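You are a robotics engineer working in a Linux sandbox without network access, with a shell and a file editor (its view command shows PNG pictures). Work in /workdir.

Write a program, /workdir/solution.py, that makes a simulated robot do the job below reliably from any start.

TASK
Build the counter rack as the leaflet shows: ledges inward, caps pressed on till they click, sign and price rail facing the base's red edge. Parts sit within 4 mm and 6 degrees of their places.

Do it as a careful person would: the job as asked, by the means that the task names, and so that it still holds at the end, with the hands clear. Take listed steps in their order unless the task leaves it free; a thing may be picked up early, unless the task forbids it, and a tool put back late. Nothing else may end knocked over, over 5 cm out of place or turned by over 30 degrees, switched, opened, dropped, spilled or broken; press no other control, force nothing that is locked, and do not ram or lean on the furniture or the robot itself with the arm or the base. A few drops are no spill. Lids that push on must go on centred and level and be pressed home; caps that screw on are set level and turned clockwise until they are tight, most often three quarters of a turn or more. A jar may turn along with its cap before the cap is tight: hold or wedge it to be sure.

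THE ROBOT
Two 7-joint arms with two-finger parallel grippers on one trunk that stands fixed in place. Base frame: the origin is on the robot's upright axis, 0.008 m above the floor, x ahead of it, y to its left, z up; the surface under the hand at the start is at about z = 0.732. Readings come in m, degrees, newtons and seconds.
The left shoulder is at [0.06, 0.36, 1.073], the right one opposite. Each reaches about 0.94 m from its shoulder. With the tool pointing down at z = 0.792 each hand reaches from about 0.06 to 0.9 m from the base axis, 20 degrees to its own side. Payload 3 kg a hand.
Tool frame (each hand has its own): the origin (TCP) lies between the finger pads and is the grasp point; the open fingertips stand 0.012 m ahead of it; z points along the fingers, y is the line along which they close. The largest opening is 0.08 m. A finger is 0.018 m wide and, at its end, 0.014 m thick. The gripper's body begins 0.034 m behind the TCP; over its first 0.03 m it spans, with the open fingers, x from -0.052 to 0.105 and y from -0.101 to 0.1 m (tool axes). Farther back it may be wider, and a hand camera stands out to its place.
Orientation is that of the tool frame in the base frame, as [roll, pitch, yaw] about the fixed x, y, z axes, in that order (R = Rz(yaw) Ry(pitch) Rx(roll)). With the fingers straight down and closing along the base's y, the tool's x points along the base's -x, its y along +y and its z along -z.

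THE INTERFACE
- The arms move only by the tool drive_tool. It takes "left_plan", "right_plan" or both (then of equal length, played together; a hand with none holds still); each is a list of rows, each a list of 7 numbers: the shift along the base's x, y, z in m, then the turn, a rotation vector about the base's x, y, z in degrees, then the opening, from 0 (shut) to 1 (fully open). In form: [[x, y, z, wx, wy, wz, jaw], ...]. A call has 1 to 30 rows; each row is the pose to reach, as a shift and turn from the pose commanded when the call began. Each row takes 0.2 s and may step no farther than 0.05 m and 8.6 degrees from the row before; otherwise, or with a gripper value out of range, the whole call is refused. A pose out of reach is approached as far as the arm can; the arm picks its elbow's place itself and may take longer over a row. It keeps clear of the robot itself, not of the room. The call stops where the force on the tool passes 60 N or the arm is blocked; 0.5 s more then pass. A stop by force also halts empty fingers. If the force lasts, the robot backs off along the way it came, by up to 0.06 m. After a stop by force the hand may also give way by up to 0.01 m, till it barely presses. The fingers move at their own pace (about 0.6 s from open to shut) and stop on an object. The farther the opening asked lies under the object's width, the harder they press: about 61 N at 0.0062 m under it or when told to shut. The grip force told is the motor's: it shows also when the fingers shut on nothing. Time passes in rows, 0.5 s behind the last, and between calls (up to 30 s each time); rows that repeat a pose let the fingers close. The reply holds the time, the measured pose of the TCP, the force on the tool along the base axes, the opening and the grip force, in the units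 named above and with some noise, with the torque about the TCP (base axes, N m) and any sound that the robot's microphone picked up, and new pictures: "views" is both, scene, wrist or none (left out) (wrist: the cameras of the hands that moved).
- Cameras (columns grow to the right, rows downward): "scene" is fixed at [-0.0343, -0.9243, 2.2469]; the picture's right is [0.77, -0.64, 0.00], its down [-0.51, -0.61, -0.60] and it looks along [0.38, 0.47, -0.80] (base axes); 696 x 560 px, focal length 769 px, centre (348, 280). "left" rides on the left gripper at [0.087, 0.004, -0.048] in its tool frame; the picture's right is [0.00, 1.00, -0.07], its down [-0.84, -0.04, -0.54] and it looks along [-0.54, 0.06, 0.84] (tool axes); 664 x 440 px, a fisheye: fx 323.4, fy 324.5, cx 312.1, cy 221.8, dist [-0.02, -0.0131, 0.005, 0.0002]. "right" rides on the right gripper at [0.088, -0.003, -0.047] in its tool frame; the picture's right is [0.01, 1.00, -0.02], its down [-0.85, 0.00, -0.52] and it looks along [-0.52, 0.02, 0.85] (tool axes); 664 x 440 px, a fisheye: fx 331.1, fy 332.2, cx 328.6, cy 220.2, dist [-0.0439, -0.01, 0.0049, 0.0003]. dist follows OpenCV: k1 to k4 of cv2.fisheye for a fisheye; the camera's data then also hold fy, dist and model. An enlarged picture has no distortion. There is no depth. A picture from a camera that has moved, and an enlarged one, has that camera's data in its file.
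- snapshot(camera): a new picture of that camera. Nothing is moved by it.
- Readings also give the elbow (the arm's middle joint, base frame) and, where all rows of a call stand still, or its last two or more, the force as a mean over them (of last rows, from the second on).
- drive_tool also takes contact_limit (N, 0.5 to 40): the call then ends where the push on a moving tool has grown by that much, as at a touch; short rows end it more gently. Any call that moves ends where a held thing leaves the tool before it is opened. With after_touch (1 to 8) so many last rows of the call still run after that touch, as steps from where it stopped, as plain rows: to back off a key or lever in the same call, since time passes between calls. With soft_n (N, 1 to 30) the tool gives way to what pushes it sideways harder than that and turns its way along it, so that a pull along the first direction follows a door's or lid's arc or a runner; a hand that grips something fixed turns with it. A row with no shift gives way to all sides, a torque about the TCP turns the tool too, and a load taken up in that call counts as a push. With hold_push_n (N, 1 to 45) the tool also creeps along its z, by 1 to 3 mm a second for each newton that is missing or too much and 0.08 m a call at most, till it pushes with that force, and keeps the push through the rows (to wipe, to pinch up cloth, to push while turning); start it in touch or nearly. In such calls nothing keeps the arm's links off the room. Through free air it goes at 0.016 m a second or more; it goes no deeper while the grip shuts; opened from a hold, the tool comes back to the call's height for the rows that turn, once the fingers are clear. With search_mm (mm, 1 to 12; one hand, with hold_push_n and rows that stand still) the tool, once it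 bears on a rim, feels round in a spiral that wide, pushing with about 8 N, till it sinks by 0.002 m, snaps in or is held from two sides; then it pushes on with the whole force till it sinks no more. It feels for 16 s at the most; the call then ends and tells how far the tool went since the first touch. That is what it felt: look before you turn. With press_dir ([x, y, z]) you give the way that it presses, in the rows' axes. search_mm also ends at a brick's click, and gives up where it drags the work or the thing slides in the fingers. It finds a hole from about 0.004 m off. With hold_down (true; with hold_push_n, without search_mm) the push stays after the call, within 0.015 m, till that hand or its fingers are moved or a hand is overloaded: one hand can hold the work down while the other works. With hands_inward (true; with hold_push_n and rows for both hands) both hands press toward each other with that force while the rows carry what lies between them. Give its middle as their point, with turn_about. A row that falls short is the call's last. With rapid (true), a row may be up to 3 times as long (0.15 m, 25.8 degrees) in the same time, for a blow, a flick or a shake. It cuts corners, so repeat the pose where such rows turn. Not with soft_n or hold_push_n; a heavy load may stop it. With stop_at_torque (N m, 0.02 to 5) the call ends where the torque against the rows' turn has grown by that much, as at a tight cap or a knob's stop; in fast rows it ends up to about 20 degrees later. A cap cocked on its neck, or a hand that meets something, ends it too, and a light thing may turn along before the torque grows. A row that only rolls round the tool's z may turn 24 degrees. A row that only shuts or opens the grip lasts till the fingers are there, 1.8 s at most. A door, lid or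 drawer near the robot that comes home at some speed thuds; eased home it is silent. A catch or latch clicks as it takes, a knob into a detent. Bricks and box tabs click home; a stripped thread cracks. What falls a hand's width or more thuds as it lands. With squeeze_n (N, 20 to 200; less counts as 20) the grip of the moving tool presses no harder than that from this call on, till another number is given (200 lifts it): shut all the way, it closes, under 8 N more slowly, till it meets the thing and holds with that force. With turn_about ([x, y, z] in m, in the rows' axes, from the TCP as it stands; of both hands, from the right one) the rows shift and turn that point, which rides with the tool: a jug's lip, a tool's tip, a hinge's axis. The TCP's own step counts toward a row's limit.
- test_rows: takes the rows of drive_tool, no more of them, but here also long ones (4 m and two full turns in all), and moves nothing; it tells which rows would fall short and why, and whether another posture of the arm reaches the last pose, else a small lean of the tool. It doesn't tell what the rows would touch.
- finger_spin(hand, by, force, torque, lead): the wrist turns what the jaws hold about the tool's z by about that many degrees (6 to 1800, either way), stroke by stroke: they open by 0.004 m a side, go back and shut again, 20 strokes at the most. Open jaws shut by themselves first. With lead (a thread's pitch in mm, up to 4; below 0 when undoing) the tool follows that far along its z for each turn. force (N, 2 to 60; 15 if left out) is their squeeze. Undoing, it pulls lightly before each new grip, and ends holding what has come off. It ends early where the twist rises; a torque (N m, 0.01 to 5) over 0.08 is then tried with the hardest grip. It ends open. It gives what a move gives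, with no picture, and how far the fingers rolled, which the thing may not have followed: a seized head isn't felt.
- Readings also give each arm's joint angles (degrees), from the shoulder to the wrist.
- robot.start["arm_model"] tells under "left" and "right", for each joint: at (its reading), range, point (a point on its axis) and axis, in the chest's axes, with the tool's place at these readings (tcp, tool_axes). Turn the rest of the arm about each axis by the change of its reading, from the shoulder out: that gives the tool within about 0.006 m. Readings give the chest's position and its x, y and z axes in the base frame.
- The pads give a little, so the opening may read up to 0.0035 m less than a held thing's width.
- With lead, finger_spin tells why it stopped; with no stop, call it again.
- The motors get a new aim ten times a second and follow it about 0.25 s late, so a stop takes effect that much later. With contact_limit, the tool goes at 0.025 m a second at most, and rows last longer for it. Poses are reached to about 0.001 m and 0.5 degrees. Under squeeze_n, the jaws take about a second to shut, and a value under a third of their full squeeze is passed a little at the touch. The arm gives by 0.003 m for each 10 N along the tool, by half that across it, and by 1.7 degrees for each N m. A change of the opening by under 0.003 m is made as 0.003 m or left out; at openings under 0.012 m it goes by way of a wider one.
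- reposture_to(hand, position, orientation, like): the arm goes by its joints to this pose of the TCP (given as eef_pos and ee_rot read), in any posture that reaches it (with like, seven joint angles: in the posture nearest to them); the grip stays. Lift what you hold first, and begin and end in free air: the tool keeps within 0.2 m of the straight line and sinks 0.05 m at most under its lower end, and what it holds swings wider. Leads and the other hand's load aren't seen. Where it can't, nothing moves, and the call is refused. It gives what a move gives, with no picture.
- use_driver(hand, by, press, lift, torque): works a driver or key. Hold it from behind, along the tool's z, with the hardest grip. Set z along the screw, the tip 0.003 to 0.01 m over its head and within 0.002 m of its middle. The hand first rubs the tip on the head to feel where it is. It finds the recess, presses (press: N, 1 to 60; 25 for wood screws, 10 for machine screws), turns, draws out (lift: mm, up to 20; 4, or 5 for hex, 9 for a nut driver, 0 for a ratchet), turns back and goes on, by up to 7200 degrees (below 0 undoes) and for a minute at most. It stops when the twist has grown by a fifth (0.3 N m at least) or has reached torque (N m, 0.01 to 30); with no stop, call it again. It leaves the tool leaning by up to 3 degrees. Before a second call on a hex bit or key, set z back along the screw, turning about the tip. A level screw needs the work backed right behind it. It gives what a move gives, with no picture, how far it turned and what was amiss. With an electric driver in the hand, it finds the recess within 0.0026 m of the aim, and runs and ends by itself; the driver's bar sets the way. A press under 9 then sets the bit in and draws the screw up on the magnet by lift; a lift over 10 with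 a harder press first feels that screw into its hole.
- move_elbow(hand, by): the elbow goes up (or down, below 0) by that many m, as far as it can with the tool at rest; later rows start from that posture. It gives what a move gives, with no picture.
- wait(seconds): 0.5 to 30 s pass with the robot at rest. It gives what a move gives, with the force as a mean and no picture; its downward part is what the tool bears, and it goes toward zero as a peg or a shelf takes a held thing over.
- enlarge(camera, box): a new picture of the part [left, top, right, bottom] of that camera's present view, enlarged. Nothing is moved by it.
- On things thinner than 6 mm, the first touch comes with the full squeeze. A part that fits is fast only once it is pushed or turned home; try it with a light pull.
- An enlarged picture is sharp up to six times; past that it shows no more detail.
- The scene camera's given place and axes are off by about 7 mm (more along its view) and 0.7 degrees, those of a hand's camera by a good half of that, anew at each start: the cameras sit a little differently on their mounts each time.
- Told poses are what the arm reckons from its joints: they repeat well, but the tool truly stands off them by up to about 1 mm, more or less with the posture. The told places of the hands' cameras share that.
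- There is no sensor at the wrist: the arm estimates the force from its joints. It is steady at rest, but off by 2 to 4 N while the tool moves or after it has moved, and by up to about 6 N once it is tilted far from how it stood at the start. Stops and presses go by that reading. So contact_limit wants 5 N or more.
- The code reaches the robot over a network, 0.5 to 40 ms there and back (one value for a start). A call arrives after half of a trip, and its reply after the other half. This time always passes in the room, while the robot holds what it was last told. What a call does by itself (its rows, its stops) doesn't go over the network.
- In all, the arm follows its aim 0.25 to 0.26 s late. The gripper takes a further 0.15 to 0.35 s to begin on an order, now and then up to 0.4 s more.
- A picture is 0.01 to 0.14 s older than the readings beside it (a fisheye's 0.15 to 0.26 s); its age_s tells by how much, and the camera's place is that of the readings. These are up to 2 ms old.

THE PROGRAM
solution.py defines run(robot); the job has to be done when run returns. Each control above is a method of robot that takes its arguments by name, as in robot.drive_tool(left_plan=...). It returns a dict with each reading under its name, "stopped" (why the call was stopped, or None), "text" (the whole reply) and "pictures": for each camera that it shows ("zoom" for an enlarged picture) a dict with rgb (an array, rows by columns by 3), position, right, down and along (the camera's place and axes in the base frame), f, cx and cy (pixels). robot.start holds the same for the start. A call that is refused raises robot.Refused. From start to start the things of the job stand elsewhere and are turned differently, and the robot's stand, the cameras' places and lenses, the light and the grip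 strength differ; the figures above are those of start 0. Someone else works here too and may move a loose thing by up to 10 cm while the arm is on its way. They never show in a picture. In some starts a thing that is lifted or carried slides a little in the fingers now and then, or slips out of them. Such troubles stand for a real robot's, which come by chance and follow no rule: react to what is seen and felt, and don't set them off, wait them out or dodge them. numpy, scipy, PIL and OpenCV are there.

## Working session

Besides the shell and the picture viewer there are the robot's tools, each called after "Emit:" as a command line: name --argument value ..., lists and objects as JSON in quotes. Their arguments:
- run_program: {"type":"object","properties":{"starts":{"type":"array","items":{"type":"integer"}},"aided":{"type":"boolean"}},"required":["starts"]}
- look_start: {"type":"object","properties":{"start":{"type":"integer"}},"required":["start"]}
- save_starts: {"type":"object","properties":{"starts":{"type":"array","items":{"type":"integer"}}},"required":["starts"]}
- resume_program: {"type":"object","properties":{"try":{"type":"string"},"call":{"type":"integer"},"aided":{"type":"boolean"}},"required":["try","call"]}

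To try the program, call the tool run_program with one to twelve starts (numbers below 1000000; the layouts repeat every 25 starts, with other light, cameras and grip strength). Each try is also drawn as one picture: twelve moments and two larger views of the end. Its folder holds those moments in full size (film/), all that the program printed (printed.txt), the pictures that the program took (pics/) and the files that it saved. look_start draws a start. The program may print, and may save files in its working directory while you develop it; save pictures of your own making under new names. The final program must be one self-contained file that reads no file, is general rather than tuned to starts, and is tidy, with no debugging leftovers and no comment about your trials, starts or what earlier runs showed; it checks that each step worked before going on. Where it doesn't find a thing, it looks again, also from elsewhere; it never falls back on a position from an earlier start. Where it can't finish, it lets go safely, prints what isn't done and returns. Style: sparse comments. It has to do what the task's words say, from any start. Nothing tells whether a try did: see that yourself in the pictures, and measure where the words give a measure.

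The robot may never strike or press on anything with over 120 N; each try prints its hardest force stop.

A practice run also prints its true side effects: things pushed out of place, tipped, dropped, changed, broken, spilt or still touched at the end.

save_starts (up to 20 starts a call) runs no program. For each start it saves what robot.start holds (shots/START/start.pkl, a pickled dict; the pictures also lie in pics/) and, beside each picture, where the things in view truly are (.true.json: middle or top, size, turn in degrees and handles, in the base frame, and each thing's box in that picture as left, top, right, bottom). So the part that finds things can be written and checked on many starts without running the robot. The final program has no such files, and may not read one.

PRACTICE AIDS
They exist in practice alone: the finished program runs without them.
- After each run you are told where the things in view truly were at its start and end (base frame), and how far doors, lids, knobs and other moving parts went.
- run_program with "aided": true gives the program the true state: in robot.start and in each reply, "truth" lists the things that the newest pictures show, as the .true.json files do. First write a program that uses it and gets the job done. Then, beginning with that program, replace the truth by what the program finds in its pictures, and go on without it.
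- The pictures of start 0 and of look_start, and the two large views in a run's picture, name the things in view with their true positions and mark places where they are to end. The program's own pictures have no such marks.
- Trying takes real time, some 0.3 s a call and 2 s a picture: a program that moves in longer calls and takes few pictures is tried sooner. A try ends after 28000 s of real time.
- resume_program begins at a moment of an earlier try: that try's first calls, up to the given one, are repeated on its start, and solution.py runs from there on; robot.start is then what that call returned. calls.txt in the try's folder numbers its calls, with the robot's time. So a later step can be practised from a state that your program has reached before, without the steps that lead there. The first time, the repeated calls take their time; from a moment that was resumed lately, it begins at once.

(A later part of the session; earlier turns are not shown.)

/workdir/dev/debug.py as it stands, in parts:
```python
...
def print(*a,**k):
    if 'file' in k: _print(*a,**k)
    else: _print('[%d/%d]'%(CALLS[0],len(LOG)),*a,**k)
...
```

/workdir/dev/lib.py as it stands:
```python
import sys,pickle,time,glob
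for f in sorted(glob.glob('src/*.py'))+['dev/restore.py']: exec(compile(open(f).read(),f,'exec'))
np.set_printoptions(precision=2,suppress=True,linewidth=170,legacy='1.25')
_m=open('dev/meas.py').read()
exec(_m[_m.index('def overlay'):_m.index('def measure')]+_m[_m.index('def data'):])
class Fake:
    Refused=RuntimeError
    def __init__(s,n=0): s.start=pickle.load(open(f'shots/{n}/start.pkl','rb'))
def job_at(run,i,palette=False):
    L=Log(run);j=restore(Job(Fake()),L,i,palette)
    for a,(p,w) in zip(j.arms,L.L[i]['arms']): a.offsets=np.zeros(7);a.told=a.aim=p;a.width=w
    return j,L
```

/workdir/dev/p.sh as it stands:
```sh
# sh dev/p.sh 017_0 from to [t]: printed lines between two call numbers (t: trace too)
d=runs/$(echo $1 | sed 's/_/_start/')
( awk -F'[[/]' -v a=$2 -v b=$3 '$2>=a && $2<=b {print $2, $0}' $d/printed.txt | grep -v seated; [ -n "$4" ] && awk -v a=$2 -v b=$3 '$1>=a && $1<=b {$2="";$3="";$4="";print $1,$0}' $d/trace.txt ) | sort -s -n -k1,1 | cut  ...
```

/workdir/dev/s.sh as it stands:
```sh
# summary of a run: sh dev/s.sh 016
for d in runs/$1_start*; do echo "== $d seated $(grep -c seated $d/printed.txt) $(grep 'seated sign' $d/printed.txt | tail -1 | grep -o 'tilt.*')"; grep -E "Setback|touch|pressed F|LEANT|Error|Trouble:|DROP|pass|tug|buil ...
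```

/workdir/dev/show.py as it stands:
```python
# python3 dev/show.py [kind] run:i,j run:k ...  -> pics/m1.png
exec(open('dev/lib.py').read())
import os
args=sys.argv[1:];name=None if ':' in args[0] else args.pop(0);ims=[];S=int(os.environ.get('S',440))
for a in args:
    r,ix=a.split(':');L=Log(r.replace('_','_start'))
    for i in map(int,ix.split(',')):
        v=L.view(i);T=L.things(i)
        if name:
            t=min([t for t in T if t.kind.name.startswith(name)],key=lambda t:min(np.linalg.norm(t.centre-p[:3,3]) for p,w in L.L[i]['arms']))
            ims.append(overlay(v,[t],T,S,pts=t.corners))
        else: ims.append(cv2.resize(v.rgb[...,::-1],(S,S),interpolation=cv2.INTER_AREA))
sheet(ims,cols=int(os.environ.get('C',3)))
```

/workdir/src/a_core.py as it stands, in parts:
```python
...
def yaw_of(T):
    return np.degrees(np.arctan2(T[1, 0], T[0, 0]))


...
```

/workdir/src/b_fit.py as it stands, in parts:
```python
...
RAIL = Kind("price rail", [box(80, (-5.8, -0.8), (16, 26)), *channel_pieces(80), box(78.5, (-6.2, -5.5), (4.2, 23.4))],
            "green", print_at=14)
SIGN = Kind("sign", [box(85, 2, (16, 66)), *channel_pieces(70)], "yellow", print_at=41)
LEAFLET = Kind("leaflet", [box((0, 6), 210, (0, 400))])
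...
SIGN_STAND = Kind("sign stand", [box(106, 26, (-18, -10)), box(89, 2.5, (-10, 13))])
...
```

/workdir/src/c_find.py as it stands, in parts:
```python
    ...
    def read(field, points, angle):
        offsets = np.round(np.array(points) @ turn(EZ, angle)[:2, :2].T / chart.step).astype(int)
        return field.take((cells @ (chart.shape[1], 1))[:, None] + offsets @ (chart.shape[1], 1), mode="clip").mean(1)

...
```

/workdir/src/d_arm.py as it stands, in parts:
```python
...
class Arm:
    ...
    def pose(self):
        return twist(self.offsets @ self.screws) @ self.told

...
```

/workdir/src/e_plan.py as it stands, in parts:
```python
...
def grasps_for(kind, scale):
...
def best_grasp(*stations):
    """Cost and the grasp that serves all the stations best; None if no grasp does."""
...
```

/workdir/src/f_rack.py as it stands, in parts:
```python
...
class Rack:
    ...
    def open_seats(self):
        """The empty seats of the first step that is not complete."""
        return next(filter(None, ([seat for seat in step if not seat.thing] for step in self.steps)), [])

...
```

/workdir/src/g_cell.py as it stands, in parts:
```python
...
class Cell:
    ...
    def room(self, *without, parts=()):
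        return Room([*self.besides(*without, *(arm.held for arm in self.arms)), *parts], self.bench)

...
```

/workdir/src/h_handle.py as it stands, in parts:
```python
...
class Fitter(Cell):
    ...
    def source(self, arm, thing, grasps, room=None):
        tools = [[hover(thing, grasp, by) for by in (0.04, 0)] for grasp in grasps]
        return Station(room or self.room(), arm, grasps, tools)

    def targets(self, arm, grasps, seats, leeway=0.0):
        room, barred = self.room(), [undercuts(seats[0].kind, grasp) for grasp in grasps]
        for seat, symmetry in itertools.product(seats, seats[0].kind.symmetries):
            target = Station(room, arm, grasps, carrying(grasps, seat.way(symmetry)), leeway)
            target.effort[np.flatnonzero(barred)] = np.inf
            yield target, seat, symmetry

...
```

Emit:
run_program --starts '[54,57,58,59,60,61,152]' --aided true

```text
start 54: the program ran to its end; ended at 3406 s after 2249 calls; force stops 0; side effects: none; picture: runs/032_start54/film.png
truly, at the start (base frame, m): shelf board middle [0.655, 0.434, 0.754], turned -3.0 degrees; yellow header sign middle [0.865, 0.342, 0.788], turned -91.0 degrees; green price rail middle [0.814, 0.343, 0.768], turned -91.0 degrees; shelf board middle [0.658, 0.274, 0.754], turned 6.0 degrees; counter rack base middle [0.761, 0.046, 0.757], turned -85.0 degrees; long beam middle [0.627, 0.077, 0.748], turned -81.0 degrees; long beam middle [0.565, 0.087, 0.748], turned -80.0 degrees; short beam middle [0.79, -0.135, 0.748], turned -4.0 degrees; short beam middle [0.819, -0.173, 0.748], turned 2.0 degrees; short beam middle [0.81, -0.21, 0.748], turned 2.0 degrees; long beam middle [0.644, -0.293, 0.748], turned -90.0 degrees; long beam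 middle [0.582, -0.295, 0.748], turned -99.0 degrees; short beam middle [0.848, -0.253, 0.748], turned 4.0 degrees; rack post middle [0.89, -0.324, 0.836], turned 92.0 degrees; rack post middle [0.835, -0.326, 0.836], turned 2.0 degrees; rack post middle [0.903, -0.384, 0.836], turned 2.0 degrees
truly, at the end (base frame, m): shelf board middle [0.644, 0.0, 0.908], turned -85.0 degrees; yellow header sign middle [0.913, 0.294, 0.788], turned -159.0 degrees; green price rail middle [1.064, 0.383, 0.746], turned -149.0 degrees; shelf board middle [0.644, 0.0, 0.817], turned 95.0 degrees; counter rack base middle [0.644, 0.0, 0.757], turned -85.0 degrees; long beam middle [0.58, -0.005, 0.9], turned -85.0 degrees; long beam middle [0.709, 0.005, 0.9], turned 95.0 degrees; short beam middle [0.654, -0.11, 0.809], turned 5.0 degrees; short beam middle [0.635, 0.109, 0.9], turned -175.0 degrees; short beam middle [0.635, 0.11, 0.809], turned -175.0 degrees; long beam middle [0.709, 0.005, 0.809], turned 95.0 degrees; long beam middle [0.58, -0.005, 0.809], turned -85.0 degrees; short beam middle [0.654, -0.11, 0.9], turned 5.0 degrees; rack post middle [0.701, 0.116, 0.836], turned -175.0 degrees; rack post middle [0.588, -0.117, 0.836], turned 5.0 degrees; rack post middle [0.72, -0.106, 0.836], turned 95.0 degrees
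                                                                                                                                                                                                                                                                                                                                                                                                                                                                                                                                                                                                                                                                                                                                                                                                                                                                                                                                                                                                                                                                                                                                                                                                                                                                                                                                                                                                                                                                                                                                                                                                                                                                                                                                                                                                                                                                                                                                                                                                                                                                                                                                                                                                                                                                                                                                                                                                                                                                                                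                                                                         
real 2819 cpu 327 mem 422

start 57: the program ran to its end; ended at 3504 s after 1987 calls; force stops 0; side effects: none; picture: runs/032_start57/film.png
truly, at the start (base frame, m): shelf board middle [0.694, 0.421, 0.761], turned -24.0 degrees; yellow header sign middle [0.916, 0.283, 0.793], turned -83.0 degrees; green price rail middle [0.868, 0.277, 0.774], turned -83.0 degrees; shelf board middle [0.678, 0.199, 0.761], turned 3.0 degrees; counter rack base middle [0.785, -0.031, 0.764], turned -82.0 degrees; long beam middle [0.614, 0.006, 0.755], turned -92.0 degrees; long beam middle [0.568, -0.047, 0.755], turned -91.0 degrees; short beam middle [0.796, -0.203, 0.755], turned 17.0 degrees; short beam middle [0.794, -0.253, 0.755], turned 2.0 degrees; short beam middle [0.782, -0.295, 0.755], turned -1.0 degrees; long beam middle [0.643, -0.311, 0.755], turned -80.0 degrees; long beam middle [0.579, -0.281, 0.755], turned -92.0 degrees; short beam middle [0.821, -0.359, 0.755], turned 2.0 degrees; rack post middle [0.79, -0.413, 0.839], turned 125.0 degrees; rack post middle [0.747, -0.443, 0.839], turned 35.0 degrees; rack post middle [0.832, -0.455, 0.839], turned 30.0 degrees
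truly, at the end (base frame, m): shelf board middle [0.662, -0.022, 0.908], turned -84.0 degrees; yellow header sign middle [0.728, -0.015, 0.932], turned -84.0 degrees; green price rail middle [0.596, -0.029, 0.913], turned -84.0 degrees; shelf board middle [0.662, -0.022, 0.821], turned 96.0 degrees; counter rack base middle [0.662, -0.022, 0.764], turned -84.0 degrees; long beam middle [0.724, -0.015, 0.9], turned 96.0 degrees; long beam middle [0.724, -0.015, 0.813], turned 96.0 degrees; short beam middle [0.674, -0.126, 0.9], turned 6.0 degrees; short beam middle [0.651, 0.082, 0.9], turned -174.0 degrees; short beam middle [0.651, 0.083, 0.813], turned -174.0 degrees; long beam middle [0.601, -0.028, 0.813], turned -84.0 degrees; long beam middle [0.601, -0.029, 0.9], turned -84.0 degrees; short beam middle [0.674, -0.127, 0.813], turned 6.0 degrees; rack post middle [0.589, 0.077, 0.839], turned -84.0 degrees; rack post middle [0.714, 0.09, 0.839], turned -174.0 degrees; rack post middle [0.737, -0.12, 0.839], turned 96.0 degrees
                                                                                                                                                                                                                                                                                                                                                                                                                                                                                                                                                                                                                                                                                                                                                                                                                                                                                                                                                                                                                                                                                                                                                                                                                                                                                                                                                                                                 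                                                                                                                                                                                                                                                                                                                                                                                                                                                                                                                                                                                                                                                                                                                                                                                                                                                                                                                                                                                                                                                                                                                                                                       
real 3716 cpu 1067 mem 450

start 58: the program ran to its end; ended at 2077 s after 1099 calls; force stops 0; side effects: none; picture: runs/032_start58/film.png
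truly, at the start (base frame, m): shelf board middle [0.687, 0.369, 0.754], turned 15.0 degrees; yellow header sign middle [0.909, 0.225, 0.786], turned 91.0 degrees; green price rail middle [0.862, 0.224, 0.767], turned 91.0 degrees; shelf board middle [0.659, 0.194, 0.754], turned 0.0 degrees; counter rack base middle [0.782, -0.029, 0.758], turned -94.0 degrees; long beam middle [0.648, -0.057, 0.749], turned -94.0 degrees; long beam middle [0.568, -0.065, 0.749], turned -88.0 degrees; short beam middle [0.747, -0.185, 0.749], turned 0.0 degrees; short beam middle [0.773, -0.245, 0.749], turned 2.0 degrees; short beam middle [0.76, -0.324, 0.749], turned -12.0 degrees; long beam middle [0.623, -0.331, 0.749], turned -100.0 degrees; long beam middle [0.569, -0.344, 0.749], turned -98.0 degrees; short beam middle [0.888, -0.309, 0.749], turned 1.0 degrees; rack post middle [0.815, -0.445, 0.831], turned 71.0 degrees; rack post middle [0.767, -0.428, 0.831], turned -19.0 degrees; rack post middle [0.805, -0.501, 0.831], turned -15.0 degrees
truly, at the end (base frame, m): shelf board middle [0.66, -0.028, 0.813], turned 86.0 degrees; yellow header sign middle [0.909, 0.225, 0.786], turned 91.0 degrees; green price rail middle [0.862, 0.224, 0.767], turned 91.0 degrees; shelf board middle [0.659, 0.194, 0.754], turned 0.0 degrees; counter rack base middle [0.66, -0.027, 0.758], turned -94.0 degrees; long beam middle [0.685, -0.527, 0.749], turned 165.0 degrees; long beam middle [0.6, -0.023, 0.805], turned -94.0 degrees; short beam middle [0.653, -0.13, 0.806], turned -4.0 degrees; short beam middle [0.646, -0.184, 0.746], turned -6.0 degrees; short beam middle [0.668, 0.075, 0.806], turned 176.0 degrees; long beam middle [0.72, -0.033, 0.806], turned 86.0 degrees;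 long beam middle [0.569, -0.344, 0.749], turned -98.0 degrees; short beam middle [0.653, -0.13, 0.891], turned -4.0 degrees; rack post middle [0.607, 0.08, 0.831], turned -95.0 degrees; rack post middle [0.592, -0.126, 0.831], turned -4.0 degrees; rack post middle [0.714, -0.135, 0.831], turned 86.0 degrees
                                                                                                                                                                                                                                                                                                                                                                                                                                                                                                                                                                                                                                                                                                                                                                                                                                                                                                                                                                                                                                                                                                                                                                                                                                                                                                                                                                                                                                                                                                                                                                                                                                                                                                                                                                                                                                                                                                                                                                                                                                                                                                                                                                          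                                                                                                                                                                                                                                                                                                                                                                                               
real 2364 cpu 701 mem 418

start 59: the program ran to its end; ended at 2986 s after 1666 calls; force stops 0; side effects: none; picture: runs/032_start59/film.png
truly, at the start (base frame, m): shelf board middle [0.677, 0.39, 0.757], turned 4.0 degrees; yellow header sign middle [0.914, 0.327, 0.791], turned -89.0 degrees; green price rail middle [0.863, 0.326, 0.771], turned 91.0 degrees; shelf board middle [0.692, 0.226, 0.757], turned -3.0 degrees; counter rack base middle [0.753, -0.01, 0.761], turned -90.0 degrees; long beam middle [0.614, -0.017, 0.752], turned -99.0 degrees; long beam middle [0.571, -0.031, 0.752], turned -95.0 degrees; short beam middle [0.806, -0.182, 0.752], turned -4.0 degrees; short beam middle [0.799, -0.232, 0.752], turned -5.0 degrees; short beam middle [0.818, -0.283, 0.752], turned 0.0 degrees; long beam middle [0.658, -0.333, 0.752], turned -87.0 degrees; long beam middle [0.603, -0.248, 0.752], turned -107.0 degrees; short beam middle [0.824, -0.325, 0.752], turned -8.0 degrees; rack post middle [0.819, -0.386, 0.84], turned 127.0 degrees; rack post middle [0.775, -0.42, 0.84], turned 37.0 degrees; rack post middle [0.864, -0.429, 0.84], turned 37.0 degrees
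truly, at the end (base frame, m): shelf board middle [0.677, 0.39, 0.757], turned 4.0 degrees; yellow header sign middle [0.914, 0.327, 0.791], turned -89.0 degrees; green price rail middle [0.863, 0.326, 0.771], turned 91.0 degrees; shelf board middle [0.651, -0.008, 0.821], turned 90.0 degrees; counter rack base middle [0.651, -0.008, 0.761], turned -90.0 degrees; long beam middle [0.586, -0.008, 0.905], turned -90.0 degrees; long beam middle [0.674, -0.419, 0.742], turned 128.0 degrees; short beam middle [0.651, -0.119, 0.813], turned 0.0 degrees; short beam middle [0.652, 0.103, 0.813], turned 180.0 degrees; short beam middle [0.65, -0.12, 0.905], turned 0.0 degrees; long beam middle [0.717, -0.009, 0.813], turned 90.0 degrees; long beam middle [0.586, -0.007, 0.813], turned -90.0 degrees; short beam middle [0.651, 0.104, 0.905], turned 180.0 degrees; rack post middle [0.717, -0.121, 0.84], turned 90.0 degrees; rack post middle [0.585, -0.12, 0.84], turned 0.0 degrees; rack post middle [0.718, 0.104, 0.84], turned -180.0 degrees
                                                                                                                                                                                                                                                                                                                                                                                                                                                                                                                                                                                                                                                                                                                                                                                                                                                                                                                                                                                                                                                                                                                                                                                                                                                                                                                                                                                                      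                                                                                                                                                                                                                                                                                                                                                                                                                                                                                                                                                                                                                                                                                                                                                                                                                                                                                                                                                                                                                                                                                                                                                                   
real 2772 cpu 645 mem 486

start 60: the program ran to its end; ended at 2260 s after 1488 calls; force stops 0; side effects: none; picture: runs/032_start60/film.png
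truly, at the start (base frame, m): shelf board middle [0.735, 0.407, 0.754], turned -20.0 degrees; yellow header sign middle [0.942, 0.259, 0.786], turned -122.0 degrees; green price rail middle [0.901, 0.285, 0.767], turned -122.0 degrees; shelf board middle [0.701, 0.227, 0.754], turned -1.0 degrees; counter rack base middle [0.756, -0.037, 0.757], turned -83.0 degrees; long beam middle [0.612, -0.009, 0.748], turned -91.0 degrees; long beam middle [0.569, -0.045, 0.748], turned -92.0 degrees; short beam middle [0.805, -0.194, 0.748], turned 2.0 degrees; short beam middle [0.797, -0.226, 0.748], turned 2.0 degrees; short beam middle [0.779, -0.281, 0.748], turned 15.0 degrees; long beam middle [0.64, -0.281, 0.748], turned -100.0 degrees; long beam middle [0.564, -0.336, 0.748], turned -89.0 degrees; short beam middle [0.837, -0.318, 0.748], turned 5.0 degrees; rack post middle [0.817, -0.386, 0.832], turned 90.0 degrees; rack post middle [0.764, -0.386, 0.832], turned 0.0 degrees; rack post middle [0.826, -0.444, 0.832], turned 0.0 degrees
truly, at the end (base frame, m): shelf board middle [0.649, -0.015, 0.901], turned -83.0 degrees; yellow header sign middle [0.714, -0.006, 0.925], turned -83.0 degrees; green price rail middle [0.584, -0.025, 0.906], turned -83.0 degrees; shelf board middle [0.649, -0.014, 0.814], turned 97.0 degrees; counter rack base middle [0.649, -0.015, 0.757], turned -83.0 degrees; long beam middle [0.711, -0.007, 0.806], turned 97.0 degrees; long beam middle [0.588, -0.024, 0.893], turned -83.0 degrees; short beam middle [0.663, -0.12, 0.806], turned 7.0 degrees; short beam middle [0.663, -0.119, 0.893], turned 8.0 degrees; short beam middle [0.636, 0.089, 0.806], turned -173.0 degrees; long beam middle [0.588, -0.023, 0.806], turned -83.0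 degrees; long beam middle [0.711, -0.007, 0.893], turned 97.0 degrees; short beam middle [0.636, 0.089, 0.893], turned -173.0 degrees; rack post middle [0.699, 0.098, 0.832], turned -173.0 degrees; rack post middle [0.601, -0.128, 0.832], turned 7.0 degrees; rack post middle [0.725, -0.112, 0.832], turned 97.0 degrees
                                                                                                                                                                                                                                                                                                                                                                                                                                                                                                                                                                                                                                                                                                                                                                                                                                                                                                                                                                                                                                                                                                                                                                                                                                                                                                                                                                                                                                                                                                                                                                                                                                                                                                                                                                                                                                                                                                                                                                                                                                                                                                                                                               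                                                                                                                                                                                                                                                                                                                                                                                                          
real 2100 cpu 285 mem 471

start 61: the program ran to its end; ended at 1878 s after 1250 calls; force stops 0; side effects: none; picture: runs/032_start61/film.png
truly, at the start (base frame, m): shelf board middle [0.718, 0.4, 0.765], turned -42.0 degrees; yellow header sign middle [0.931, 0.237, 0.799], turned 108.0 degrees; green price rail middle [0.883, 0.221, 0.779], turned 108.0 degrees; shelf board middle [0.672, 0.209, 0.765], turned -8.0 degrees; counter rack base middle [0.767, -0.049, 0.769], turned -87.0 degrees; long beam middle [0.613, -0.114, 0.76], turned -103.0 degrees; long beam middle [0.574, 0.006, 0.76], turned -85.0 degrees; short beam middle [0.783, -0.226, 0.76], turned 10.0 degrees; short beam middle [0.772, -0.287, 0.76], turned -11.0 degrees; short beam middle [0.767, -0.331, 0.76], turned 3.0 degrees; long beam middle [0.587, -0.369, 0.76], turned -95.0 degrees; long beam middle [0.534, -0.336, 0.76], turned -101.0 degrees; short beam middle [0.791, -0.368, 0.76], turned 2.0 degrees; rack post middle [0.845, -0.427, 0.847], turned 106.0 degrees; rack post middle [0.793, -0.442, 0.847], turned 16.0 degrees; rack post middle [0.872, -0.483, 0.847], turned 16.0 degrees
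truly, at the end (base frame, m): shelf board middle [0.65, -0.05, 0.92], turned 94.0 degrees; yellow header sign middle [0.718, -0.045, 0.945], turned -86.0 degrees; green price rail middle [0.58, -0.053, 0.925], turned -86.0 degrees; shelf board middle [0.649, -0.05, 0.829], turned -86.0 degrees; counter rack base middle [0.649, -0.05, 0.769], turned -86.0 degrees; long beam middle [0.585, -0.054, 0.82], turned -86.0 degrees; long beam middle [0.715, -0.046, 0.82], turned 94.0 degrees; short beam middle [0.657, -0.16, 0.911], turned 4.0 degrees; short beam middle [0.643, 0.06, 0.82], turned -176.0 degrees; short beam middle [0.657, -0.16, 0.82], turned 4.0 degrees; long beam middle [0.714, -0.046, 0.911], turned 94.0 degrees; long beam middle [0.585, -0.054, 0.911], turned -86.0 degrees; short beam middle [0.643, 0.06, 0.911], turned -176.0 degrees; rack post middle [0.709, 0.065, 0.847], turned -176.0 degrees; rack post middle [0.591, -0.165, 0.847], turned 4.0 degrees; rack post middle [0.722, -0.157, 0.847], turned 94.0 degrees
                                                                                                                                                                                                                                                                                                                                                                                                                                                                                                                                                                                                                                                                                                                                                                                                                                                                                                                                                                                                                                                                                                                                                                                                                                                                                                                                                                                                      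                                                                                                                                                                                                                                                                                                                                                                                                                                                                                                                                                                                                                                                                                                                                                                                                                                                                                                                                                                                                                                                                                                                                                                   
real 1724 cpu 199 mem 421

start 152: the program ran to its end; ended at 4397 s after 2850 calls; force stops 0; side effects: none; picture: runs/032_start152/film.png
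truly, at the start (base frame, m): shelf board middle [0.624, 0.457, 0.753], turned -9.0 degrees; yellow header sign middle [0.882, 0.363, 0.785], turned 57.0 degrees; green price rail middle [0.841, 0.389, 0.766], turned 57.0 degrees; shelf board middle [0.655, 0.269, 0.753], turned 5.0 degrees; counter rack base middle [0.752, 0.038, 0.756], turned -76.0 degrees; long beam middle [0.626, 0.003, 0.748], turned -78.0 degrees; long beam middle [0.556, 0.076, 0.748], turned -93.0 degrees; short beam middle [0.81, -0.122, 0.748], turned -2.0 degrees; short beam middle [0.786, -0.167, 0.748], turned 7.0 degrees; short beam middle [0.827, -0.221, 0.748], turned 7.0 degrees; long beam middle [0.619, -0.276, 0.748], turned -95.0 degrees; long beam middle [0.579, -0.251, 0.748], turned -91.0 degrees; short beam middle [0.801, -0.275, 0.748], turned 15.0 degrees; rack post middle [0.882, -0.322, 0.831], turned 89.0 degrees; rack post middle [0.83, -0.321, 0.831], turned -1.0 degrees; rack post middle [0.891, -0.38, 0.831], turned -4.0 degrees
truly, at the end (base frame, m): shelf board middle [0.651, -0.006, 0.9], turned -76.0 degrees; yellow header sign middle [0.714, 0.011, 0.924], turned -76.0 degrees; green price rail middle [0.614, -0.02, 0.753], turned 104.0 degrees; shelf board middle [0.652, -0.005, 0.813], turned 104.0 degrees; counter rack base middle [0.65, -0.006, 0.756], turned -76.0 degrees; long beam middle [0.711, 0.009, 0.892], turned 104.0 degrees; long beam middle [0.591, -0.02, 0.892], turned -76.0 degrees; short beam middle [0.624, 0.096, 0.805], turned -166.0 degrees; short beam middle [0.676, -0.107, 0.805], turned 14.0 degrees; short beam middle [0.677, -0.107, 0.892], turned 14.0 degrees; long beam middle [0.711, 0.01, 0.805], turned 104.0 degrees; long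 beam middle [0.591, -0.02, 0.805], turned -76.0 degrees; short beam middle [0.625, 0.096, 0.892], turned -166.0 degrees; rack post middle [0.686, 0.112, 0.831], turned -166.0 degrees; rack post middle [0.738, -0.093, 0.831], turned 104.0 degrees; rack post middle [0.564, 0.082, 0.831], turned -76.0 degrees
                                                                                                                                                                                                                                                                                                                                                                                                                                                                                                                                                                                                                                                                                                                                                                                                                                                                                                                                                                                                                                                                                                                                                                                                                                                                                                                                                                                                                                                                                                                                                                                                                                                                                                                                                                                                                                                                                                                                                                                                                                                                                                                                                                           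                                                                                                                                                                                                                                                                                                                                                                                              
real 3584 cpu 443 mem 524
```

```bash
cd /workdir; sh dev/s.sh 032 24
```

```text
== runs/032_start152 seated 61 tilt 3.7
[296/52] DROP post 3 [ 0.83 -0.32  0.91]
[298/52] Setback: a post slipped out of the fingers
[705/146] DROP long beam 1 [ 0.68 -0.32  0.84]
[707/146] Setback: a long beam slipped out of the fingers
[763/159] pass [0.64 0.24 1.07] [ 0.18  0.75 -0.63] [ 0.31 -0.66 -0.68] [34.6   0.   20.45
[1067/217] DROP price rail 8 [ 0.6  -0.    1.02]
[1069/217] Setback: a price rail slipped out of the fingers
[1140/230] pass [0.56 0.24 1.07] [-0.2  -0.97 -0.1 ] [-0.12  0.88 -0.46] [55.03 -3.17 29. 
[1156/232] Setback: the other hand missed the price rail
[1175/236] pass [0.56 0.24 1.07] [-0.19 -0.98 -0.11] [ 0.05  0.87 -0.5 ] [67.27 -3.17 29.1
[1192/238] Setback: the other hand missed the price rail
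[1208/242] pass [0.56 0.24 1.07] [-0.23 -0.97 -0.1 ] [ 0.05  0.87 -0.5 ] [67.27 -3.17 29.1
[1225/244] Setback: the other hand missed the price rail
[1243/248] pass [0.56 0.24 1.07] [-0.27 -0.96 -0.09] [ 0.05  0.87 -0.5 ] [67.27 -3.17 29.1
[1277/254]    touch 1 0 [-1.8 -0.5  0.2] [ 0.29 -0.18  2.67]
[1283/256] Setback: the price rail may not sit right
[1303/260] Setback: the price rail does not sit right
[1389/284] Setback: a price rail is nowhere to be seen
[1472/307] Setback: a price rail is nowhere to be seen
[1568/333] Setback: a price rail is nowhere to be seen
[1668/360] Setback: a price rail is nowhere to be seen
[1756/383] Setback: a price rail is nowhere to be seen
[1865/412] Setback: a price rail is nowhere to be seen
[1970/439] Setback: a price rail is nowhere to be seen
== runs/032_start54 seated 52 
[500/100] Setback: a long beam is not where it was
[881/178]    pressed False [0.6 0.5 3.2] 5.088104874201416
[902/178]    pressed False [-5.4 -1.3 50.5] 0.26927318055480765
[986/194] Setback: no hand can take a sign
[1040/205] tug sign [0.   0.05 0.  ] 3.7249999999999996
[1056/206] Setback: the fingers missed a sign
[1133/224] Setback: no hand can take a sign
[1182/235] tug sign [-0.05  0.    0.  ] 5.625
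[1319/270] Setback: a price rail is nowhere to be seen
[1401/294] Setback: a price rail is nowhere to be seen
[1501/321] Setback: a price rail is nowhere to be seen
[1598/348] Setback: a price rail is nowhere to be seen
[1679/372] Setback: a price rail is nowhere to be seen
[1779/399] Setback: a price rail is nowhere to be seen
[1875/426] Setback: a price rail is nowhere to be seen
[1972/453] Setback: a price rail is nowhere to be seen
[2069/480] Setback: a price rail is nowhere to be seen
[2164/507] Setback: a price rail is nowhere to be seen
[2246/531] Setback: a price rail is nowhere to be seen
[2249/531] Not done: sign, price rail
== runs/032_start57 seated 82 tilt 3.7
[81/23] Setback: a long beam is not where it was
[157/36] Setback: a long beam slipped out of the fingers
[248/52] DROP cap 3 [ 0.68 -0.27  0.8 ]
[250/52] Setback: a cap slipped out of the fingers
[395/80] DROP post 0 [ 0.71 -0.23  0.91]
[397/80] Setback: a post slipped out of the fingers
[582/124] pass [0.64 0.24 0.94] [-0.03  0.73 -0.68] [ 0.22 -0.81 -0.54] [  0.    0.  161.4
[683/141] pass [0.64 0.24 0.94] [ 0.15  0.78 -0.61] [ 0.29 -0.57 -0.77] [33.89  0.   27.99
[750/153] pass [ 0.64 -0.24  0.94] [ 0.27  0.73 -0.62] [-0.28 -0.57 -0.78] [49.68 -0.   20
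[795/159] pass [0.64 0.24 0.94] [ 0.17  0.76 -0.63] [ 0.31 -0.66 -0.68] [32.81  0.   20.51
[796/159] DROP short beam 0 [ 0.77 -0.36  0.91]
[798/159] Setback: a short beam slipped out of the fingers
[850/172] pass [0.64 0.24 0.94] [ 0.16  0.76 -0.63] [ 0.31 -0.66 -0.68] [29.92  0.   20.51
[1074/215] Setback: a short beam slipped out of the fingers
[1132/228] pass [ 0.64 -0.24  0.94] [ 0.17  0.75 -0.64] [ 0.15 -0.66 -0.74] [-22.45   0.  
[1468/293] DROP sign 4 [0.84 0.16 0.91]
[1470/293] Setback: a sign slipped out of the fingers
[1519/304] Setback: no hand can take a sign
[1567/315] Setback: no hand can take a sign
[1615/326] Setback: no hand can take a sign
[1663/337] Setback: no hand can take a sign
[1712/348] tug sign [-0.04  0.04  0.  ] 4.493998457896774
[1724/349]   LEANT ['the left forearm leant on something, up to 38 N']
[1725/349]   LEANT ['the left forearm leant on something, up to 38 N']
== runs/032_start58 seated 115 
[343/70] DROP short beam 5 [ 0.65 -0.17  0.95]
[345/70] Setback: a short beam slipped out of the fingers
[459/97] pass [ 0.64 -0.24  1.07] [ 0.02  0.79 -0.61] [ 0.19 -0.64 -0.75] [-41.61   0.    
[719/146] Setback: no hand can take a short beam
[762/157] Setback: no hand can take a short beam
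[799/168] Setback: no hand can take a short beam
[836/179] Setback: no hand can take a short beam
[875/190] Setback: no hand can take a short beam
[911/201] Setback: no hand can take a short beam
[947/212] Setback: no hand can take a short beam
[984/223] Setback: no hand can take a short beam
[1020/234] Setback: no hand can take a short beam
[1056/245] Setback: no hand can take a short beam
[1099/256] Not done: upper left beam, upper rear beam, upper front beam, upper board, cap 
== runs/032_start59 seated 177 
[153/32] Setback: a short beam slipped out of the fingers
[255/49] DROP post 6 [0.58 0.11 0.9 ]
[257/49] Setback: a post slipped out of the fingers
[417/80] DROP post 1 [ 0.85 -0.39  0.88]
[419/80] Setback: a post slipped out of the fingers
[555/115] pass [ 0.64 -0.24  1.07] [ 0.14  0.75 -0.65] [ 0.15 -0.66 -0.74] [33.45  0.   31
[632/128] Setback: a short beam slipped out of the fingers
[712/148] pass [ 0.64 -0.24  0.94] [ 0.06  0.85 -0.53] [-0.28 -0.57 -0.78] [52.36 -0.   20
[884/180] DROP board 3 [0.69 0.23 0.92]
[886/180] Setback: a board slipped out of the fingers
[995/203] Setback: a short beam slipped out of the fingers
[1048/215] Setback: a short beam slipped out of the fingers
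[1099/228] pass [0.64 0.24 1.07] [-0.21  0.68 -0.71] [-0.03 -0.72 -0.7 ] [-16.32   0.    2
[1188/244] DROP long beam 2 [ 0.67 -0.36  0.96]
[1190/244] Setback: a long beam slipped out of the fingers
[1268/262] Setback: no hand can take a long beam
[1314/273] Setback: no hand can take a long beam
[1352/284] Setback: no hand can take a long beam
[1390/295] Setback: no hand can take a long beam
[1428/306] Setback: no hand can take a long beam
[1466/317] Setback: no hand can take a long beam
[1505/328] Setback: no hand can take a long beam
[1544/339] Setback: no hand can take a long beam
[1584/350] Setback: no hand can take a long beam
== runs/032_start60 seated 89 tilt 3.7
[475/98] DROP long beam 9 [ 0.71 -0.18  0.94]
[477/98] Setback: a long beam slipped out of the fingers
[577/125] pass [ 0.64 -0.24  1.07] [-0.37  0.55 -0.75] [ 0.12 -0.77 -0.62] [-8.09  0.   27
[642/136] DROP board 3 [0.7  0.23 0.92]
[644/136] Setback: a board slipped out of the fingers
[792/166] DROP short beam 4 [ 0.76 -0.24  0.95]
[794/166] Setback: a short beam slipped out of the fingers
[851/179] pass [ 0.64 -0.24  1.07] [-0.36  0.55 -0.76] [-0.2  -0.84 -0.51] [19.56  0.   20
[1176/241]    touch 1 0 [ 1.  -0.8  1.8] [-0.25 -0.59 11.96]
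[1223/251]   LEANT ['the left forearm leant on something, up to 13 N']
[1224/251]   LEANT ['the left forearm leant on something, up to 26 N']
[1225/251]   LEANT ['the left forearm leant on something, up to 37 N']
[1226/251]   LEANT ['the left forearm leant on something, up to 46 N']
[1227/251]   LEANT ['the left forearm leant on something, up to 67 N']
[1228/251]   LEANT ['the left forearm leant on something, up to 7 N']
[1228/251] Setback: the fingers missed a price rail
[1286/263] Setback: a price rail slipped out of the fingers
[1332/274] tug price rail [-0.04 -0.04  0.  ] 5.83375
[1343/275]   LEANT ['the left forearm leant on something, up to 11 N']
[1344/275]   LEANT ['the left forearm leant on something, up to 20 N']
[1345/275]   LEANT ['the left forearm leant on something, up to 30 N']
[1346/275]   LEANT ['the left forearm leant on something, up to 40 N']
[1347/275]   LEANT ['the left forearm leant on something, up to 69 N']
[1348/275]   LEANT ['the left forearm leant on something, up to 10 N']
== runs/032_start61 seated 84 tilt 3.8
[530/110] DROP board 5 [ 0.65 -0.04  1.01]
[532/110] Setback: a board slipped out of the fingers
[649/136] DROP long beam 1 [ 0.53 -0.33  0.86]
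[651/136] Setback: a long beam slipped out of the fingers
[771/162] DROP board 3 [0.68 0.4  0.9 ]
[773/162] Setback: a board slipped out of the fingers
[1106/224] DROP price rail 12 [0.62 0.11 1.03]
[1108/224] Setback: a price rail slipped out of the fingers
[1170/237] pass [0.64 0.24 0.95] [-0.23 -0.78 -0.59] [ 0.16  0.6  -0.78] [43.72 -3.34 30.1
[1250/253] The rack is built.
```

```bash
cd /workdir && export OMP_NUM_THREADS=1; sh dev/p.sh 032_54 855 910 t | grep -v -E "wait" | cut -c1-110 | head -70;  sh dev/p.sh 032_54 975 1060 | head -30; grep -E "(confirm|located) (sign|price)" runs/032_start54/printed.txt | head -12
```

```text
855    right [0.694, -0.2098, 0.9635] [-1.7, 0.4, -2.0] 0.031
856    right [0.6941, -0.2096, 0.7934] [0.1, 1.3, -1.7] 0.031
857    right [0.6941, -0.2097, 0.7939] [0.2, 1.3, -1.6] 0.031 right hand out of reach, approached as far as th
858    right [0.6941, -0.2097, 0.7938] [0.1, 1.3, -1.5] 0.031
[859/174]    confirm cap 0.98 [ 0.09 -0.72] 0.09
860    right [0.6939, -0.2105, 0.7776] [0.0, -0.2, -1.9] 0.0362
861    right [0.6942, -0.2105, 0.7539] [-0.7, 0.7, -1.1] 0.0362
[862/174]    width 23.1 23.5
862    right [0.6941, -0.2104, 0.7538] [-0.7, 0.6, -1.0] 0.0231
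[863/174] mount cap 3 right
863    right [0.6942, -0.2111, 0.7886] [-1.5, 0.9, -1.2] 0.0231
864    right [0.6937, -0.2107, 0.9584] [-0.8, 1.1, -1.6] 0.0231
865    right [0.6938, -0.2105, 0.9582] [-0.8, 1.1, -1.5] 0.0231 right hand out of reach, approached as far as 
866    right [0.6982, -0.0447, 0.9686] [-1.1, -0.1, -1.8] 0.0231
867    right [0.7015, 0.121, 0.9785] [-0.6, 0.0, -1.3] 0.0231
868    right [0.7019, 0.121, 0.9786] [-0.4, 0.0, -1.6] 0.0231
[870/176]    track 0.86 0.65 [-1.02  0.47] 0.18 0.17
[870/176]    slid 0.62 0.79
[870/176]    grip 0.79 [0.84 0.2 ] [ 2.64 -0.    0.92] [ -0.21 -10.33   0.12]
871    right [0.7036, 0.1207, 0.9796] [-0.5, 0.4, -2.9] 0.0231
872    right [0.7041, 0.1213, 0.9796] [-0.6, 1.2, -3.3] 0.0231
[873/176]    leg 0 [-0.34 -0.25  0.46] [-0.18 -0.12  0.09] [-1.1  0.4 -2.2]
873    right [0.7043, 0.1212, 0.9495] [-1.1, 0.4, -2.2] 0.0231
874    right [0.7041, 0.121, 0.949] [-1.2, 0.3, -2.2] 0.0231
[876/178]    track 0.87 0.71 [ 0.49 -0.03] 0.19 0.13
[876/178]    slid 0.61 0.78
[876/178]    grip 0.78 [0.84 0.2 ] [-0.09  0.17  5.55] [ 0.04  5.03 -0.  ]
877    right [0.7029, 0.1215, 0.9542] [-1.0, 0.6, -2.1] 0.0231
[878/178]    leg 1 [ 0.19  0.02 -0.09] [ 0.12 -0.14 -0.23] [ 0.5  0.3 -1.8]
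878    right [0.703, 0.1215, 0.9404] [0.5, 0.3, -1.8] 0.0231
879    right [0.7032, 0.1214, 0.938] [0.5, 1.0, -1.3] 0.0231
880    right [0.7035, 0.1214, 0.9356] [0.7, 0.6, -0.5] 0.0231
[881/178]    pressed False [0.6 0.5 3.2] 5.088104874201416
881    right [0.7039, 0.1216, 0.9354] [0.6, 0.5, 3.2] 0.0231
882    right [0.7032, 0.1214, 0.9402] [0.2, 0.0, -3.0] 0.0231
883    right [0.7032, 0.1214, 0.9403] [0.1, 0.1, -3.0] 0.031
884    right [0.704, 0.1213, 0.9796] [1.2, 0.3, -2.0] 0.031
885    right [0.7041, 0.1213, 0.9796] [1.3, 0.3, -2.0] 0.0
886    right [0.7023, 0.121, 0.9562] [-1.0, 0.4, 0.3] 0.0
887    right [0.7025, 0.1211, 0.9459] [-1.4, 0.6, 3.3] 0.0
888    right [0.7026, 0.1214, 0.9458] [-1.6, 0.5, 6.5] 0.0
889    right [0.7027, 0.1217, 0.9456] [-1.7, 0.2, 9.4] 0.0
890    right [0.7027, 0.122, 0.9447] [-2.1, 0.4, 12.5] 0.0
891    right [0.7027, 0.122, 0.9446] [-2.1, 0.2, 14.0] 0.0
892    right [0.703, 0.1223, 0.9445] [-2.6, -0.3, 17.9] 0.0
893    right [0.7036, 0.1229, 0.9445] [-2.8, -0.7, 20.7] 0.0
894    right [0.7037, 0.1228, 0.9444] [-3.0, -0.5, 24.8] 0.0
895    right [0.704, 0.123, 0.9442] [-3.0, -0.5, 27.3] 0.0
896    right [0.7041, 0.1234, 0.9447] [-3.4, -0.7, 29.9] 0.0
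897    right [0.7042, 0.1235, 0.9447] [-3.7, -0.7, 34.9] 0.0
898    right [0.7042, 0.1235, 0.9446] [-3.8, -0.6, 37.3] 0.0
899    right [0.7044, 0.1237, 0.9446] [-4.6, -1.1, 41.2] 0.0
900    right [0.7046, 0.1241, 0.9444] [-5.1, -1.6, 44.0] 0.0
901    right [0.7047, 0.1244, 0.9443] [-5.1, -0.9, 47.6] 0.0
[902/178]    pressed False [-5.4 -1.3 50.5] 0.26927318055480765
902    right [0.7046, 0.1244, 0.9443] [-5.4, -1.3, 50.5] 0.0
903    right [0.7023, 0.1217, 0.9458] [-2.3, 1.2, 2.6] 0.0
904    right [0.7022, 0.1215, 0.9843] [-2.7, 1.9, -0.2] 0.0
905    right [0.7022, 0.1214, 0.9843] [-2.6, 1.9, 0.0] 0.08
906    right [0.7022, 0.1214, 0.9843] [-2.6, 2.0, 0.0] 0.08
[908/180]    costs [[0.0, 0.0], [0.0, 0.0]]
[908/180] take cap right [ 0.7  -0.57  0.74] 0 [ 0.   0.  15.6] [ 0.  0. -1.]
909    right [0.5905, 0.0382, 1.0639] [-0.9, 1.6, -1.3] 0.08
910    right [0.6274, -0.1643, 0.9736] [-0.8, -0.9, -2.2] 0.08
[980/192]   HEARD ['heard: snap']
[980/192]    pressed True [-5.  -0.9 39.4] 1.0803004805631788
[986/194]    costs [[99]]
[986/194] Setback: no hand can take a sign
[1004/198]    hunt sign 0.97 0.24 [0.86 0.34 0.79] 0 low 17.5
[1015/201]    hunt sign 0.92 0.28 [0.86 0.34 0.79] 0 low 17.6
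[1015/201]    confirm price rail 0.9 [ 0.13 -0.12] 0.03
[1040/205]    rack 0.79 [-0.39  0.38] 0.05
[1040/205]    costs [[99]]
[1040/205] tug sign [0.   0.05 0.  ] 3.7249999999999996
[1048/206]    confirm sign 0.88 [0.06 0.03] 0.04
[1054/206]    width 0.0 19.8
[1056/206] Setback: the fingers missed a sign
[70/20]    located price rail 0.84 [0.81 0.34] 0.85
[70/20]    located sign 0.9 [0.86 0.34] 0.89
[1015/201]    confirm price rail 0.9 [ 0.13 -0.12] 0.03
[1048/206]    confirm sign 0.88 [0.06 0.03] 0.04
[1082/213]    confirm price rail 0.48 [-1.1   1.23] 0.24
[1162/231]    confirm price rail 0.87 [-0.13  0.04] 0.01
[1191/236]    confirm sign 0.7 [ 0.08 -0.24] 0.1
[1223/243]    confirm price rail 0.33 [-0.2  -0.76] 0.39
```

```bash
cd /workdir && export OMP_NUM_THREADS=1; S=330 C=4 python3 dev/show.py cap 032_54:173,174,175,176,177,178,179,181; grep -E "seated cap|pressed" runs/032_start54/printed.txt | head -12; cat > /tmp/e.py <<'E'
exec(open('dev/lib.py').read())
for r,i in (('032_54',194),('027_129',209)):
    j,L=job_at(r,i)
    for t in j.things:
        if t.kind in (LEAFLET,SIGN,RAIL,SIGN_STAND): print(t.kind.name,t.pose[:3,3]*1e3,yaw_of(t.pose),t.scale)
    sign=next(t for t in j.loose if t.kind is SIGN);G=grasps_for(SIGN,j.scale)
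    for arm in j.arms:
        S=j.source(arm,sign,G);print(arm.hand,'src',best_grasp(S)[0],np.isfinite(S.effort).sum(),'no leaflet',best_grasp(j.source(arm,sign,G,j.room(*[t for t in j.things if t.kind is LEAFLET])))[0])
        for T,s,_ in j.targets(arm,G,j.rack.open_seats()): print('  tgt',s.name,best_grasp(T)[0],best_grasp(T,S)[0])
E
python3 /tmp/e.py
```

```text
[847/171]    pressed True [-2.1 -3.1 38.6] 1.2689720310984365
[853/173]    seated cap 4 0.8 [-0.58  0.37 -1.2 ] [-0.61  0.33  0.24] True tilt 0.7
[881/178]    pressed False [0.6 0.5 3.2] 5.088104874201416
[902/178]    pressed False [-5.4 -1.3 50.5] 0.26927318055480765
[908/180]    seated cap 3 0.69 [ 0.45 -0.84  1.01] [-0.21  0.03  0.22] True tilt 0.5
[942/185]    pressed True [-6.7 -2.7 37.2] 1.188890311664914
[948/187]    seated cap 1 0.9 [-0.01  0.84 -0.88] [0.57 0.6  0.39] True tilt 0.8
[980/192]    pressed True [-5.  -0.9 39.4] 1.0803004805631788
[986/194]    seated cap 2 0.97 [ 0.52  0.04 -1.08] [-0.19 -0.25  0.21] True tilt 0.5
[1040/205]    seated cap 3 0.95 [-0.37 -0.19  0.28] [-0.49  0.07 -0.21] True tilt 0.7
[1133/224]    seated cap 3 0.95 [-0.03 -0.15 -0.07] [-0.64  0.33 -0.36] True tilt 0.7
[1182/235]    seated cap 3 0.96 [0.05 0.04 0.08] [-0.62  0.49 -0.16] True tilt 0.7
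leaflet [877.7   -1.08 736.37] 0.1932400455033313 [1.  2.9 1. ]
price rail [813.61 342.35 754.59] -90.96444234326732 1.012063756396614
sign stand [813.61 342.35 754.59] -90.96444234326732 1.012063756396614
sign stand [864.12 341.37 754.59] -91.04236959410225 1.012063756396614Traceback (most recent call last):
  File "/tmp/e.py", line 6, in <module>
    sign=next(t for t in j.loose if t.kind is SIGN);G=grasps_for(SIGN,j.scale)
StopIteration
```

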